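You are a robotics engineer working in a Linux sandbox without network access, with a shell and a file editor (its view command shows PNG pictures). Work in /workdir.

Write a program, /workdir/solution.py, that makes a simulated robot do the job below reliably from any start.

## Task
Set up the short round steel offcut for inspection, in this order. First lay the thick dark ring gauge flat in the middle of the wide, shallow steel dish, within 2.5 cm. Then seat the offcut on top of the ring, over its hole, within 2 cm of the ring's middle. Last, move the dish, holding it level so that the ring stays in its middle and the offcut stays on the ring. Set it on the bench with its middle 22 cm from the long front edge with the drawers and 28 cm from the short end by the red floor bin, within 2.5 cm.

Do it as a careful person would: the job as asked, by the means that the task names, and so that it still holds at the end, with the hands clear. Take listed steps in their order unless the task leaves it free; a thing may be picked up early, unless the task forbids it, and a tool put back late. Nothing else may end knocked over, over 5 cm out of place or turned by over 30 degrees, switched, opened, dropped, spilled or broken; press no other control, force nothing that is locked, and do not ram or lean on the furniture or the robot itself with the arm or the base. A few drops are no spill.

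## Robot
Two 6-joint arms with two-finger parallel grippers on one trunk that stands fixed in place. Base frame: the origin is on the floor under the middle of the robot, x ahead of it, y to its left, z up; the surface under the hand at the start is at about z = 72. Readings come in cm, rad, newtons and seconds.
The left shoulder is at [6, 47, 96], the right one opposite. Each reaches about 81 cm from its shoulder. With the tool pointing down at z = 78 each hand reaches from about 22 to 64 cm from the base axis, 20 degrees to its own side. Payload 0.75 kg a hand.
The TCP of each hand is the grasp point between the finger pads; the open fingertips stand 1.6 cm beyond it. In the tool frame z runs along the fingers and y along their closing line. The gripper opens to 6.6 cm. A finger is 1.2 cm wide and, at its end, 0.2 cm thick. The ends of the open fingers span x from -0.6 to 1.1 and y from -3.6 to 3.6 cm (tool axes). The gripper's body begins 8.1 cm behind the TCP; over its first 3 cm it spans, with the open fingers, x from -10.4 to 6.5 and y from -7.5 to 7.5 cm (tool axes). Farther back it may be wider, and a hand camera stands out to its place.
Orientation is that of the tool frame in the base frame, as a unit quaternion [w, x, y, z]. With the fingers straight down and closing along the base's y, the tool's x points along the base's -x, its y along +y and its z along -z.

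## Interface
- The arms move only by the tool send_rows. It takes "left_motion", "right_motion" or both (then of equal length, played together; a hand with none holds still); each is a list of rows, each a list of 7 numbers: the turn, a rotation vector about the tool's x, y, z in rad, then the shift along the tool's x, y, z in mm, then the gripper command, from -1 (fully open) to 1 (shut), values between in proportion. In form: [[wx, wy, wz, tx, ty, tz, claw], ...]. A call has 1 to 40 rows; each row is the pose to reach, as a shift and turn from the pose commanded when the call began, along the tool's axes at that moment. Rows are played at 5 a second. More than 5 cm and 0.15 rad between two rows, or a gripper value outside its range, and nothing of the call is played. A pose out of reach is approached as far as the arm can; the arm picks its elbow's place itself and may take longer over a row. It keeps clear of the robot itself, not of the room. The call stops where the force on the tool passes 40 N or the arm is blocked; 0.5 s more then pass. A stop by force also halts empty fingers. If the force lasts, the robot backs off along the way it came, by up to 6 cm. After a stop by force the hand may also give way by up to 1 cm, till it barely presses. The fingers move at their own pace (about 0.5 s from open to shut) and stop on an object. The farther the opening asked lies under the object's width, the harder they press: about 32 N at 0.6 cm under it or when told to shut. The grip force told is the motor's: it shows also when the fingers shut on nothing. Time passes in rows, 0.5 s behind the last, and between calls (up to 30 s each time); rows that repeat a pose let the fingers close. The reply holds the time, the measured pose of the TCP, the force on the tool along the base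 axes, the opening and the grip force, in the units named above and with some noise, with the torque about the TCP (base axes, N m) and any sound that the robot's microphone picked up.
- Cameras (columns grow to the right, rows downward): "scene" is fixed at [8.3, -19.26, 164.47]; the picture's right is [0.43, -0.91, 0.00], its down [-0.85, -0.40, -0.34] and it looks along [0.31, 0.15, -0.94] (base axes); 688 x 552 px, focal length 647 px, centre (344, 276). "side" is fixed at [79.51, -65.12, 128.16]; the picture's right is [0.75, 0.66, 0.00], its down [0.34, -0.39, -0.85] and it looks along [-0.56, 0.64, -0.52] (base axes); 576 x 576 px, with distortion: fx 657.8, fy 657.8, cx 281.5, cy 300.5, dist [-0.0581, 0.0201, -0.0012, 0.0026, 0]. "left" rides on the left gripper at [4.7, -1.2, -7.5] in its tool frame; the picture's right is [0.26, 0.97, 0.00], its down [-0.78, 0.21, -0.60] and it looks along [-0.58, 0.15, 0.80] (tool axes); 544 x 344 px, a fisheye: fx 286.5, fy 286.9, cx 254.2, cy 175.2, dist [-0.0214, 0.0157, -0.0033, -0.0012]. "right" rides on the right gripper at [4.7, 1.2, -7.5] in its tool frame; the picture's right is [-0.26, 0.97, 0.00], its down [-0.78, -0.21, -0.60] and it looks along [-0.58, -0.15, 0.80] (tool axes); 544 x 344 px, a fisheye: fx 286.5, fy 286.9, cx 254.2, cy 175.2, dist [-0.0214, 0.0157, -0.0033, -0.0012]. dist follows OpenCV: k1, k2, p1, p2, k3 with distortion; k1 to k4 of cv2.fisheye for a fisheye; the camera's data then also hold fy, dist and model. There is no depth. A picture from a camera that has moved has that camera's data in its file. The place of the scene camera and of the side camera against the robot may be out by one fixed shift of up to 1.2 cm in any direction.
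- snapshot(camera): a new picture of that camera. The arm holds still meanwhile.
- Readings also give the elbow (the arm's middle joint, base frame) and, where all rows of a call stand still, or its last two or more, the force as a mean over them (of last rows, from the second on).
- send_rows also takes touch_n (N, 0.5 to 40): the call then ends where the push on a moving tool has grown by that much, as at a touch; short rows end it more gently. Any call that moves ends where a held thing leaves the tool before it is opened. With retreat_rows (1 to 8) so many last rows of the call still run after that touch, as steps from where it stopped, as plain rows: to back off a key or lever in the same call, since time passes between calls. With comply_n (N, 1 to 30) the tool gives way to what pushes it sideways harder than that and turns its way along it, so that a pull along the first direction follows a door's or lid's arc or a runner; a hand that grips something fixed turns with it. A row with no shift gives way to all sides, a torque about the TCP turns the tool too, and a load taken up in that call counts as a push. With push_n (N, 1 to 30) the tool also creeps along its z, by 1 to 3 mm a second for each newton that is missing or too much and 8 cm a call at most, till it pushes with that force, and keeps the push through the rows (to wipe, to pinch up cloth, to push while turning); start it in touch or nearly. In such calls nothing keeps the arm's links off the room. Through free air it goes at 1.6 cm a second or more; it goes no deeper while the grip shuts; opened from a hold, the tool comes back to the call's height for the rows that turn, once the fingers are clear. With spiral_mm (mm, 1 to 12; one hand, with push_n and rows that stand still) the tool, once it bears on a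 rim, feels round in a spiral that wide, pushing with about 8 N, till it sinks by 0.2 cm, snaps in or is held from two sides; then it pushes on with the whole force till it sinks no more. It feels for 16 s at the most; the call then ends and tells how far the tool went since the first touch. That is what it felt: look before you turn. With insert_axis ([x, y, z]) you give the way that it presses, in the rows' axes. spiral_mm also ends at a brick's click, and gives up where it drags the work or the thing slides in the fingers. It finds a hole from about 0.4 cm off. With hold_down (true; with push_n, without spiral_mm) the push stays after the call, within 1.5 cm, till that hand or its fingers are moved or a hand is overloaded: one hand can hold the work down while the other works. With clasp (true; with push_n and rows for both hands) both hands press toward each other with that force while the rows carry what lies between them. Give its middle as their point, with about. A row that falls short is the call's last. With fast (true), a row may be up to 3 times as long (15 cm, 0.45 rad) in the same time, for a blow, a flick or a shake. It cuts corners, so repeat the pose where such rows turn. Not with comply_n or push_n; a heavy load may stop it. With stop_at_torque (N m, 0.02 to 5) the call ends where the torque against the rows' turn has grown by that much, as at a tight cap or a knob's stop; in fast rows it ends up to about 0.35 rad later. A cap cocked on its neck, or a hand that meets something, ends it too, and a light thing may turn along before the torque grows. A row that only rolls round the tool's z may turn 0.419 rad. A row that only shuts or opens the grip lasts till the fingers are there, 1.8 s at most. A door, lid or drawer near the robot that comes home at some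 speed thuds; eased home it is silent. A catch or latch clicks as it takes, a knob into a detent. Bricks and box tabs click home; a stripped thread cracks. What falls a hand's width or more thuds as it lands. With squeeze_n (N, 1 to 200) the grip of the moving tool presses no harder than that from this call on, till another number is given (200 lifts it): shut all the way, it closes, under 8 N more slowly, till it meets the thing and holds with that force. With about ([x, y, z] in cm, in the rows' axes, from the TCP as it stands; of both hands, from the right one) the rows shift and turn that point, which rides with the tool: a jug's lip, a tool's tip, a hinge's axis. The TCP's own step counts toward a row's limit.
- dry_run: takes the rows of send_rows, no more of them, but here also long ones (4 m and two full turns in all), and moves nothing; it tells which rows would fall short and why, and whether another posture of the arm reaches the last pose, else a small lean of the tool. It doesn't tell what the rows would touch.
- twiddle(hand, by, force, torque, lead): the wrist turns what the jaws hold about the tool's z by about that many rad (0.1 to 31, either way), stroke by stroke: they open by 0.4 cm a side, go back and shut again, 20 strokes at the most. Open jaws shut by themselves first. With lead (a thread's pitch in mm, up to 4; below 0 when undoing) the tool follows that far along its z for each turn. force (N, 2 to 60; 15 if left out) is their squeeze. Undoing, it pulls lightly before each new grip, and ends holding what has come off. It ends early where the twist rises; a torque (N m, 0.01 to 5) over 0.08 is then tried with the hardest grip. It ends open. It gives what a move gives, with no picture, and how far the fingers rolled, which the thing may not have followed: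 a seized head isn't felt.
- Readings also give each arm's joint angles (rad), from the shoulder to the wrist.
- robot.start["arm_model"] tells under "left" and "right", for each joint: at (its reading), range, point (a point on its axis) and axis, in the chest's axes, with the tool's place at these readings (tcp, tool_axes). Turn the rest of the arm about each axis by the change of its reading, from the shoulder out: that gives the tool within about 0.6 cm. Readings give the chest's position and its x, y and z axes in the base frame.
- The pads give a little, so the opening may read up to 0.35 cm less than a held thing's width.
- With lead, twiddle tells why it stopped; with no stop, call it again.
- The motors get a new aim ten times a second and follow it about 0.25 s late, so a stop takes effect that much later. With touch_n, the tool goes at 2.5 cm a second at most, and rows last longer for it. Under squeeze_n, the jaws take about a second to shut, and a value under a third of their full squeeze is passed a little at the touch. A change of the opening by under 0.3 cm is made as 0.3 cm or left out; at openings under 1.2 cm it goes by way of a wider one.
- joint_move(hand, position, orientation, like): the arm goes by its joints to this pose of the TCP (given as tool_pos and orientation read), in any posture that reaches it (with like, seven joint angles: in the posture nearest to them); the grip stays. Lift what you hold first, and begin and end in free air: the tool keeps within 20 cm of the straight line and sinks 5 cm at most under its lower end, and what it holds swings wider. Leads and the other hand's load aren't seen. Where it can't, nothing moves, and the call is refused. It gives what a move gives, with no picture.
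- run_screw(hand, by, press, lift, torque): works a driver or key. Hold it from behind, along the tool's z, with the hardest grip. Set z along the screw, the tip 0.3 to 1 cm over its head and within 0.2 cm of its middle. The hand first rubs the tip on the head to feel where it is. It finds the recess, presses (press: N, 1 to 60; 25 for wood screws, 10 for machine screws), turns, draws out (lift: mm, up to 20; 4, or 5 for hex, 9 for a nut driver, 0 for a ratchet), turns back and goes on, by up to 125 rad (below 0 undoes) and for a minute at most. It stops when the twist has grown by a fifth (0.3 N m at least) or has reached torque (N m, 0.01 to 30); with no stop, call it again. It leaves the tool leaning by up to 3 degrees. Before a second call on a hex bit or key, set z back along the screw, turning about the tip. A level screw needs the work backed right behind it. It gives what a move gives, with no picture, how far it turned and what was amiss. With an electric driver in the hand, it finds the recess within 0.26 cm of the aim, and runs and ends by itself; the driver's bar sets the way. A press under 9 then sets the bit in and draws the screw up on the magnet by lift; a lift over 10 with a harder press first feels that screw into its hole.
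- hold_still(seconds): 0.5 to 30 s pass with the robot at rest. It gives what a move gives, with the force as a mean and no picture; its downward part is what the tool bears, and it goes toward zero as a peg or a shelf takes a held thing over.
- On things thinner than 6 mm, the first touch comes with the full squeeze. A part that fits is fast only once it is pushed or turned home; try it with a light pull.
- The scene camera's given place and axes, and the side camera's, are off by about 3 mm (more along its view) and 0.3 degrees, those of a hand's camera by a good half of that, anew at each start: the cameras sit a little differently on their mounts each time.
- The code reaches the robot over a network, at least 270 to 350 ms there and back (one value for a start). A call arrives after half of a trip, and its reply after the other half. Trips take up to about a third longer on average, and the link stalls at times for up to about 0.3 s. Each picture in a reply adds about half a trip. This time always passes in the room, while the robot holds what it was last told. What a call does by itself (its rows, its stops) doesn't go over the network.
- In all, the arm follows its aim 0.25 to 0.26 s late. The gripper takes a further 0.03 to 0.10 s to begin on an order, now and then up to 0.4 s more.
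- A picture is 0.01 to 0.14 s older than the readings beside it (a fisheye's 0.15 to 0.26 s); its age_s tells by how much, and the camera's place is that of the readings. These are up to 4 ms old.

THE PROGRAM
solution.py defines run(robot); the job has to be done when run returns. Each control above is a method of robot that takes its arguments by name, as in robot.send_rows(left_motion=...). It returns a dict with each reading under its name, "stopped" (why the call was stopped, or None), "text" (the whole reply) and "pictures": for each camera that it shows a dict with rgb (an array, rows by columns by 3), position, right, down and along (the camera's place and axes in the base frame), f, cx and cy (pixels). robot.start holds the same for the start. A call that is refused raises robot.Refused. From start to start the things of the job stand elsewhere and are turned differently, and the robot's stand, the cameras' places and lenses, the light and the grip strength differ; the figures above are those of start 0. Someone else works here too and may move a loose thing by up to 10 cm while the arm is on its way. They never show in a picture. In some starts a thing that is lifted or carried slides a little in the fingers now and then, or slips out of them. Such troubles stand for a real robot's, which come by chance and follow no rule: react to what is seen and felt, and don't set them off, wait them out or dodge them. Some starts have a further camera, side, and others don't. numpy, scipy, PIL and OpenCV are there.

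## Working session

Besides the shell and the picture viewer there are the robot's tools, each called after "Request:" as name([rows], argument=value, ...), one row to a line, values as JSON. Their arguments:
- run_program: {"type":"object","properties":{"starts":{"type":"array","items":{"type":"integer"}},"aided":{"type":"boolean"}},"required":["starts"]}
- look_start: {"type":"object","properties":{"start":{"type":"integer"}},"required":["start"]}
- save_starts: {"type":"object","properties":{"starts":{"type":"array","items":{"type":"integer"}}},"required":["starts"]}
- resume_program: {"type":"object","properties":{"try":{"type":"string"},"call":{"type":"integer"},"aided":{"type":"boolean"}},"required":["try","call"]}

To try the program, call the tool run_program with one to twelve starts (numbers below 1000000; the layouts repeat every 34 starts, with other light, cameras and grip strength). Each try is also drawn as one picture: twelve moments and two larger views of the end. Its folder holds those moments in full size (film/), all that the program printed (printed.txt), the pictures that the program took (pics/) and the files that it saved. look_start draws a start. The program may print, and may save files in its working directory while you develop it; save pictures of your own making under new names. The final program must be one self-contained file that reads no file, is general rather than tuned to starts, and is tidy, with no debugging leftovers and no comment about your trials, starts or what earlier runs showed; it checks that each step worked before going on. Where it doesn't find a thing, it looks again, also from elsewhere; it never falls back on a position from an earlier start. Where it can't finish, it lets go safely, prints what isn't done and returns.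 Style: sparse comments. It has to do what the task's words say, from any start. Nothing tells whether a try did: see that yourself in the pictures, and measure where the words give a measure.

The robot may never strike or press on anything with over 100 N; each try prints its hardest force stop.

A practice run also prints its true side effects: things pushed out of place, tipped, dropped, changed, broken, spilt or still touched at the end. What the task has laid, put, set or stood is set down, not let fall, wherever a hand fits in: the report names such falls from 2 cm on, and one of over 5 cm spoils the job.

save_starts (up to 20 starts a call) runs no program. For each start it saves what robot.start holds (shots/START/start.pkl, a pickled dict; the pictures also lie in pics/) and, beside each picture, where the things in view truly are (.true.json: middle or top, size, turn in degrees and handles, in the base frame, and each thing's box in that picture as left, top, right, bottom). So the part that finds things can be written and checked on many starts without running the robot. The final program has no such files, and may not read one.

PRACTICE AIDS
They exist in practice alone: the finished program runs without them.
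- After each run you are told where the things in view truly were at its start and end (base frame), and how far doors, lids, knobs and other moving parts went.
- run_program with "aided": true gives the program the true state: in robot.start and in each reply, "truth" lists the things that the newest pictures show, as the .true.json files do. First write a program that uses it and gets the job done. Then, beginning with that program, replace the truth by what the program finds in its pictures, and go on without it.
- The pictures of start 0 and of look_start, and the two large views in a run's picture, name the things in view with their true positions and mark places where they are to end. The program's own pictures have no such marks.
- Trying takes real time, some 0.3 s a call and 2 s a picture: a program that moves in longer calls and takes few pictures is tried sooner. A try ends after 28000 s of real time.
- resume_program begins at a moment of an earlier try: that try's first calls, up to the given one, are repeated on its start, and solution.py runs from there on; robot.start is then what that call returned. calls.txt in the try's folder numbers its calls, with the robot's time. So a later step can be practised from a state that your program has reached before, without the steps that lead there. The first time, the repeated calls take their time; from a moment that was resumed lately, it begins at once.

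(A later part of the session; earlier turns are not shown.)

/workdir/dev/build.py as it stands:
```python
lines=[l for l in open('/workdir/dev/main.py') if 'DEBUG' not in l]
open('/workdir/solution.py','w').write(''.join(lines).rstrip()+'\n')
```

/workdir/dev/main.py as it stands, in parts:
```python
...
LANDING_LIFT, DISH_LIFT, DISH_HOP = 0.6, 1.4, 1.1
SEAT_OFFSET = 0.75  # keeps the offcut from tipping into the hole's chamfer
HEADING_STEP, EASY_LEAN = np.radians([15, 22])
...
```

```bash
cd /workdir/dev; sed -i 's/^SEAT_OFFSET = 0.75/SEAT_OFFSET = 0.8/' main.py; python3 build.py; cp main.py main_v7.py; python3 -m py_compile ../solution.py && sed -n '685,1120p' ../solution.py
```

```text
    arm: Arm
    thing: Thing
    source: np.ndarray
    target: np.ndarray
    at: np.ndarray
    take: tuple
    put: tuple
    cost: float


class Job:
    def __init__(self, robot):
        self.robot, self.bench = robot, BenchMap()
        self.arms = [Arm(robot, side, self.bench) for side in ("left", "right")]
        self.edges, self.goal, self.clutter = [], None, None
        self.places, self.kinds = {}, {}
        self.handled, self.seated = False, False  # whether the offcut has been gripped, and put on the ring
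        self.refuted, self.failed_grips = [], []

    def overview(self):
        for arm in self.arms:
            arm.park()
        scene = View(self.robot.snapshot(camera="scene")["pictures"]["scene"])
        self.bench.add(scene)
        return scene

    def measure_edge(self, poses, **where):
        """A bench edge on which two pictures of the left hand agree."""
        arm, edges = self.arms[0], []
        for place, heading in poses:
            arm.travel(place, (heading, 0, 0))
            view = arm.look()
            if not arm.sure:
                continue
            self.bench.add(view)
            edge = find_edge(view, **where)
            if edge is None:
                continue
            for other in edges:
                if abs((edge[0] - other[0]) @ edge[1]) < 0.7:
                    return np.mean([edge, other], axis=0)
            edges.append(edge)
        raise Setback("an edge of the bench can't be made out")

    def find_goal(self):
        self.overview()
        over_end = [((34, 8, 94), -0.2), ((38, 16, 92), 1.2), ((42, 20, 90), 1.4), ((36, 18, 94), -0.2)]
        over_front = [((42, 14, 89), -3.0), ((45, 18, 90), -2.9), ((42, 10, 88), -3.2), ((46, 22, 88), -2.6)]
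        end = self.measure_edge(over_end, low=(28.0, 22.0), high=(56.0, 56.0), axis=1, inward=-1)
        front = self.measure_edge(over_front, low=(8.0, -4.0), high=(34.0, 28.0), axis=0, inward=1)
        goal = np.linalg.solve([front[1], end[1]], [front[0] @ front[1] + FROM_FRONT, end[0] @ end[1] + FROM_END])
        self.edges, self.goal = [front, end], np.r_[goal, BENCH_Z]

    def can_lie(self, thing, foot):
        """Whether the thing would be on the bench, and on or beside each of those that belong under it."""
        for holder in takewhile(lambda other: other.name != thing.name, STACK):
            base = self.places.get(holder.name)
            if base is not None:
                on_it = apart(foot, base) < holder.room and foot[2] > base[2] + 1
                beside = apart(foot, base) > holder.room + thing.radius - 0.8
                if not (on_it or beside):
                    return False
        return all((foot[:2] - point) @ inward > 0 for point, inward in self.edges)

    def sightings_on(self, holder, thing, view):
        if holder.name not in self.places:
            return []
        seat = self.places[holder.name] + holder.seat * UP
        return [found for found in thing.sightings(view, seat, holder.room) if apart(found[0], seat) < holder.room]

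    def spot(self, view, middle, reach):
        """Notes what the view shows of the things not found yet."""
        # The dish's floor, seen through the ring's hole, looks much like a seated offcut.
        ways = [[(DISH, None, 0.4)],
                [(RING, None, 0.5), (BEDDED_RING, DISH, 0.5)],
                [(OFFCUT, None, 0.5), (OFFCUT, DISH, 0.5), (OFFCUT, RING, 0.45 if self.seated else 0.65)]]
        if view.fisheye and self.handled:
            ways.append([(kind, holder, 0.6) for kind in LYING for holder in (None, DISH)])
        for options in ways:
            name, best = options[0][0].name, 0
            if name in self.places and self.can_lie(self.kinds[name], self.places[name]):
                continue
            self.places.pop(name, None)
            refuted = [place for other, place in self.refuted if other == name and not view.fisheye]
            for kind, holder, least in options:
                found = self.sightings_on(holder, kind, view) if holder else kind.sightings(view, middle, reach)
                for foot, score in found:
                    if score - least > best and self.can_lie(kind, foot) and all(apart(foot, p) > 1 for p in refuted):
                        self.places[name], self.kinds[name], best = foot, kind, score - least

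    def survey(self):
        """Finds the three things, with the hands' cameras where the scene camera doesn't show them."""
        scene = self.overview()
        last, self.places = self.places, {}
        self.spot(scene, np.r_[(BENCH_LOW + BENCH_HIGH) / 2, BENCH_Z], (BENCH_HIGH - BENCH_LOW) / 2)
        aims = [place[:2] for name, place in last.items() if name not in self.places]
        aims += [self.places["dish"][:2]] if last and "dish" in self.places else []
        aims += [(x, y) for y in (-18, -34, -50, -64, -2, 14, 28) for x in (34, 52)]
        for aim in aims:
            if len(self.places) == 3:
                break
            aim = np.r_[aim, BENCH_Z]
            arm, other = sorted(self.arms, key=lambda arm: apart(arm.shoulder, aim))
            other.park()
            view = arm.inspect(aim)
            if view is not None:
                if arm.sure:
                    self.bench.add(view)
                self.spot(view, aim, 13)
        for thing in STACK:
            if thing.name not in self.places:
                raise Missing(f"the {thing.name} can't be found")
            scene = scene.without(thing.outline(self.places[thing.name]))
        self.clutter = find_clutter(scene)

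    def obstacles(self, thing):
        """The ground plan of all that might be in the way of this thing."""
        mine, points = self.places[thing.name], [self.clutter]
        for other in STACK:
            foot = self.places[other.name]
            on_it = apart(foot, mine) < thing.radius and foot[2] >= mine[2]
            if not on_it and foot[2] + other.height > mine[2] + 0.5:
                points.append(other.outline(foot)[:, :2])
        return cKDTree(np.concatenate(points))

    @staticmethod
    def crowding(obstacles, thing, a, b):
        return max(thing.radius + 1.5 - obstacles.query(np.linspace(a[:2], b[:2], 20))[0].min(), 0)

    @staticmethod
    def headings(arm, thing, foot, lean, side, at, obstacles, taking):
        """The headings that the hand might have with the thing at this place, and what each costs."""
        headings = HEADING_STEP * (np.rint(arm.bearing(foot) / HEADING_STEP) + np.arange(-8, 9))
        sides, heavy = {side, side + np.sign(side) * MOST_DROOP}, thing is DISH and taking
        costs = np.max([[arm.strain(foot, (h, lean, s), at, heavy) for h in headings] for s in sides], axis=0)
        if taking or foot[2] < BENCH_Z + 1:
            fingers = [(0, s * (thing.gap / 2 + out), z) for s in (1, -1) for out, z in ((0.3, 1.6), (2, -2))] - at
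            room = obstacles.query([(foot + fingers @ orientation((h, lean, side)).T)[:, :2] for h in headings])[0]
            costs += (np.maximum(2.5 - room, 0) ** 2).sum(1)
        return headings, costs

    def plan(self, arm, thing, source, target, obstacles, tipping=False):
        """The easiest way for this arm to take a thing from one place to another; its cost may be infinite."""
        if thing is DISH:
            grips = [(0, 0, side) for side in (WALL_SLOPE, -WALL_SLOPE)]
        elif tipping:
            grips = [(*TIP_LEANS, 0), (*TIP_LEANS[::-1], 0)]
        else:
            grips = [(lean, lean, 0) for lean in np.radians(range(-30, 31, 5))]
        moves = []
        for take_lean, put_lean, side in grips:
            depth = thing.tips + 0.5 + 0.3 * abs(np.sin(take_lean))
            at = (0, 0, 1.1) + (0, np.sign(side) * WALL_R, -depth) @ orientation((0, take_lean, side))
            takes, take_costs = self.headings(arm, thing, source, take_lean, side, at, obstacles, True)
            puts, put_costs = self.headings(arm, thing, target, put_lean, side, at, obstacles, False)
            take_costs += [1.5 * self.failed_grips.count((arm, thing.name, heading)) for heading in takes]
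            if tipping:  # it has to be taken across its round side
                take_costs[np.abs(np.sin(takes - thing.axis)) > 0.1] = np.inf
            swing = (0.5 if thing is DISH else 0.1) * np.abs(takes[:, None] - puts)
            leaning = 12 * take_lean ** 2 + 8 * (take_lean > EASY_LEAN)
            cost = take_costs[:, None] + put_costs + swing + leaning
            i, j = np.unravel_index(cost.argmin(), cost.shape)
            take, put = (takes[i], take_lean, side), (puts[j], put_lean, side)
            moves.append(Move(arm, thing, source, target, at, take, put, cost[i, j]))
        return min(moves, key=lambda move: move.cost)

    def stops(self):
        """Places on the bench that both hands may reach."""
        xs = [max(self.goal[0] + dx, PLATFORM_X + 13) for dx in (-10, -4, 2)]
        return [np.array([x, y, BENCH_Z]) for x in xs for y in (-16, -10, -4, 2, 8)]

    def stand_up(self, thing):
        """The move that tips the lying offcut onto its face on the open bench, or first takes it there."""
        source, obstacles = self.places[thing.name], self.obstacles(thing)
        free = [stop for stop in self.stops() if obstacles.query(stop[:2])[0] > 8] or self.stops()
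        ways = [(arm, stop) for arm in self.arms for stop in free]
        moves = [self.plan(arm, thing, source, stop, obstacles) for arm, stop in ways]
        if source[2] == BENCH_Z and obstacles.query(source[:2])[0] > 5:
            tips = [self.plan(arm, thing, source, stop + TIP_RISE * UP, obstacles, True) for arm, stop in ways]
            moves = [move for move in tips if move.cost < 12] or moves
        best = min(moves, key=lambda move: move.cost + 0.02 * apart(source, move.target))
        if np.isinf(best.cost):
            raise Setback(f"the {thing.name} is out of reach")
        return best

    def route(self, thing, target):
        """The first move toward the target: straight there, or to a free place for the other hand."""
        source, obstacles = self.places[thing.name], self.obstacles(thing)

        def easiest(a, b):
            move = min((self.plan(arm, thing, a, b, obstacles) for arm in self.arms), key=lambda move: move.cost)
            move.cost += 0.5 * self.crowding(obstacles, thing, a, b) if thing is DISH else 0
            return move

        best = easiest(source, target)
        least = best.cost
        for stop in self.stops():
            way = apart(source, stop) + apart(stop, target)
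            detour = 4 + 5 * self.crowding(obstacles, thing, stop, stop) + 0.02 * way
            if detour < least and apart(source, stop) > 5:
                first = easiest(source, stop)
                total = detour + first.cost + easiest(stop, target).cost
                if total < least:
                    best, least = first, total
        if np.isinf(least):
            raise Setback(f"the {thing.name} or its place is out of reach")
        return best

    def pick(self, move):
        arm, thing = move.arm, move.thing
        clear = thing.height - thing.tips + 1.0

        def approach(back):
            arm.go(move.source, move.take, move.at + (0, 0, back), pace=1.2, within=0.15)

        def sight(needed):
            view = arm.look()
            misleading = thing.axis is not None and view.place[2] < move.source[2] + 14
            foot = move.source if misleading else thing.track(view, move.source)
            if foot is None and needed:
                self.refuted.append((thing.name, move.source))
                raise Setback(f"the {thing.name} is not where it was")
            if foot is not None and (needed or thing is not DISH or apart(foot, move.source) > 1):
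                move.source = foot
            return (move.source - arm.point(move.at)) @ arm.axes

        for other in self.arms:
            if other is not arm:
                other.park()
        arm.claw = 1 - 2 * thing.gap / FULL_OPENING
        arm.travel(move.source, move.take, move.at + (0, 0, clear + 7))
        miss = sight(True)
        for _ in range(3):
            if np.hypot(*miss[:2]) > 0.5 or miss[2] > clear + 1:
                approach(clear)
                if np.hypot(*sight(True)[:2]) > 0.5:
                    approach(clear)
            approach(0)
            miss = sight(False)
            if np.abs(miss).max() < 0.35:
                break
        if np.abs(miss).max() > 0.7:
            raise Setback(f"the fingers don't get around the {thing.name}")
        move.at = move.at + miss * (1, 0, 1)
        arm.fingers(0)
        self.handled |= thing.name == "offcut"
        if not thing.held_by(arm):
            raise Setback(f"the fingers missed the {thing.name}")

    @staticmethod
    def check_hold(move):
        """Makes sure of the grip and notes how the thing lies in it; gives the picture."""
        arm, thing = move.arm, move.thing
        if not thing.held_by(arm):
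            raise Setback(f"the {thing.name} slipped out")
        view = arm.look()
        foot = thing.find(view, arm.point(move.at), 1.2, 0.3) if thing.axis is None else None
        if foot is not None:
            move.at = (foot - arm.point()) @ arm.axes
        return view

    def convey(self, move, place, angles):
        """Takes the ring or the offcut over a place, low, but clear of the dish's rim."""
        arm, start = move.arm, move.arm.point(move.at)
        path = np.linspace(start[:2], place[:2], 41)
        from_dish = np.linalg.norm(path - self.places["dish"][:2], axis=1)
        near = np.flatnonzero(from_dish < DISH.radius + move.thing.radius + 4)
        if not len(near):
            legs = [(start, LOW_LIFT), (place, LOW_LIFT)]
        else:
            legs = [(start, LOW_LIFT), (path[near[0]], LOW_LIFT)] if near[0] else []
            legs += [(path[near[0]], HIGH_LIFT), (place, HIGH_LIFT)]
        for k, (xy, lift) in enumerate(legs):
            share = apart(xy, start) / max(apart(place, start), 1e-6)
            turned = arm.angles + share * (angles - arm.angles)
            arm.go([*xy[:2], BENCH_Z + lift], turned, move.at, pace=1.2 if k else 0.5, within=0.3)
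            if k == 0:
                self.check_hold(move)

    def aim(self, move, holder):
        """Hovers with the held thing right over its place, on the holder as it stands now; gives that place."""
        arm, target = move.arm, move.target
        foot = None if holder is None else self.places[holder.name]
        for attempt in range(6):
            view = self.check_hold(move).without(move.thing.outline(arm.point(move.at)))
            if holder is not None:
                foot = holder.track(view, foot)
                if foot is None:
                    raise Setback(f"the {holder.name} is not where it was")
                target = move.target + foot - self.places[holder.name]
            miss = arm.point(move.at) - target
            if np.hypot(*miss[:2]) < 0.2 + 0.1 * attempt and miss[2] < 1.5:
                return target
            if np.hypot(*miss[:2]) > 1.2:
                arm.go(target + miss[2] * UP, move.put, move.at, pace=0.8, within=0.3)
            arm.go(target + 0.9 * UP, move.put, move.at, pace=0.8, within=0.15)
        raise Setback(f"the {move.thing.name} doesn't get to its place")

    def carry(self, move):
        """Takes the dish over its place, just clear of the bench, leaning the hand to keep it level."""
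        arm, at, view = move.arm, move.at, move.arm.look()
        start = arm.point(at)
        balance = Balance(arm, view, at, start + self.places["ring"] - self.places["dish"] + RING_H * UP)
        count = int(apart(start, move.target) / 12) + 2
        stations, obstacles = np.linspace(start, move.target, count), self.obstacles(DISH)
        sign = np.sign(move.take[2])
        lean = sign * MOST_DROOP / 3
        try:
            for k, heading in enumerate(np.linspace(move.take[0], move.put[0], count)):
                crowded = self.crowding(obstacles, DISH, stations[max(k - 1, 0)], stations[min(k + 1, count - 1)]) > 2.2
                place = stations[k] + (DISH_LIFT + crowded * DISH_HOP) * UP
                for _ in range(3):
                    pace = 0.9 if apart(place, arm.point(at)) > 3 else 0.35
                    arm.go(place, (heading, 0, move.take[2] + lean), at, pace=pace, within=0.35)
                    found = balance.measure()
                    if found is None or not DISH.held_by(arm) or sign * found[0] > MOST_DROOP + 0.07:
                        raise Setback("the dish has shifted in the fingers")
                    droop, at = found
                    lean, before = sign * np.clip(sign * droop, 0, MOST_DROOP), lean
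                    if abs(lean - before) < 0.04 and np.linalg.norm(arm.point(at) - place) < 0.7:
                        break
        finally:
            foot = arm.point(at)
            arm.go([*foot[:2], min(foot[2], BENCH_Z + LANDING_LIFT)], None, at, pace=0.35, within=0.3, tries=1)

    def put(self, move, target):
        """Lowers the held thing till it stands."""
        arm = move.arm
        arm.go(target + 0.1 * UP, (arm.angles[0], *move.put[1:]), move.at, pace=0.35, tries=1)
        for force in (1.5, 3, 5):
            arm.touch_down(force)
            if arm.point(move.at)[2] < target[2] + 0.4:
                break
        self.places[move.thing.name] = arm.point(move.at)

    def put_back(self, move):
        """Sets the held thing down where it came from, or else right below."""
        if move.thing is not DISH:
            with suppress(Setback):
                self.convey(move, move.source, move.take)
                return self.put(move, move.source)
        with suppress(Setback):
            if move.thing.held_by(move.arm):
                self.put(move, np.r_[move.arm.point(move.at)[:2], BENCH_Z])

    def transfer(self, move, holder):
        arm, thing = move.arm, move.thing
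        try:
            self.pick(move)
            if thing is DISH:
                self.carry(move)
                self.put(move, move.target)
            else:
                self.convey(move, move.target, move.put)
                self.put(move, self.aim(move, holder))
                self.seated = holder is BEDDED_RING
        except Setback:
            self.failed_grips.append((arm, thing.name, move.take[0]))
            if thing.held_by(arm):
                self.put_back(move)
            raise
        finally:
            if arm.claw == 1:
                arm.fingers(thing.gap)
            arm.back_off(BENCH_Z + 9, pace=1.0)

    def open_steps(self):
        """For each step not done: what to move, where to, onto what, and its words."""
        dish, ring, offcut = (self.places.get(name) for name in ("dish", "ring", "offcut"))

        def near(a, b, limit):
            return a is not None and b is not None and apart(a, b) < limit

        steps = []
        if not near(ring, dish, 1.8):
            steps.append((self.kinds.get("ring"), DISH, "lay the ring in the middle of the dish"))
        if not near(offcut, ring, 1.5) or self.kinds["offcut"] is not OFFCUT:
            steps.append((self.kinds.get("offcut"), BEDDED_RING, "seat the offcut on the ring"))
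        if not near(dish, self.goal, 1.6):
            steps.append((DISH, None, "move the dish to its place"))
        return steps

    def uphill(self):
        """The way from the dish's middle to where it will be pinched, from which it sags."""
        heading, side = 0, 1
        with suppress(Setback):
            heading, _, side = self.route(DISH, self.goal).take
        return -np.sign(side) * orientation((heading, 0, 0))[:, 1]

    def advance(self):
        """Looks at the bench and makes the next move; False if none is left."""
        if self.goal is None:
            self.find_goal()
        self.survey()
        for thing, holder, _ in self.open_steps():
            target = self.goal if holder is None else self.places[holder.name] + holder.seat * UP
            if thing is OFFCUT:
                target += SEAT_OFFSET * self.uphill()
            move = self.route(thing, target) if thing.axis is None else self.stand_up(thing)
            self.transfer(move, holder if move.target is target else None)
            return True
        return False


def run(robot):
    job, setbacks = Job(robot), []
    for _ in range(ROUNDS):
        try:
            if not job.advance():
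                break
            setbacks.clear()
        except Setback as setback:
            print(f"Setback: {setback}.")
            setbacks.append(setback)
            if len(setbacks) == RETRIES or sum(isinstance(s, Missing) for s in setbacks) == SEARCHES:
                break
    for arm in job.arms:
        with suppress(Setback):
            arm.park()
    left = [words for _, _, words in job.open_steps()]
    print("Not done: " + "; ".join(left) + "." if left else "Done.")
```

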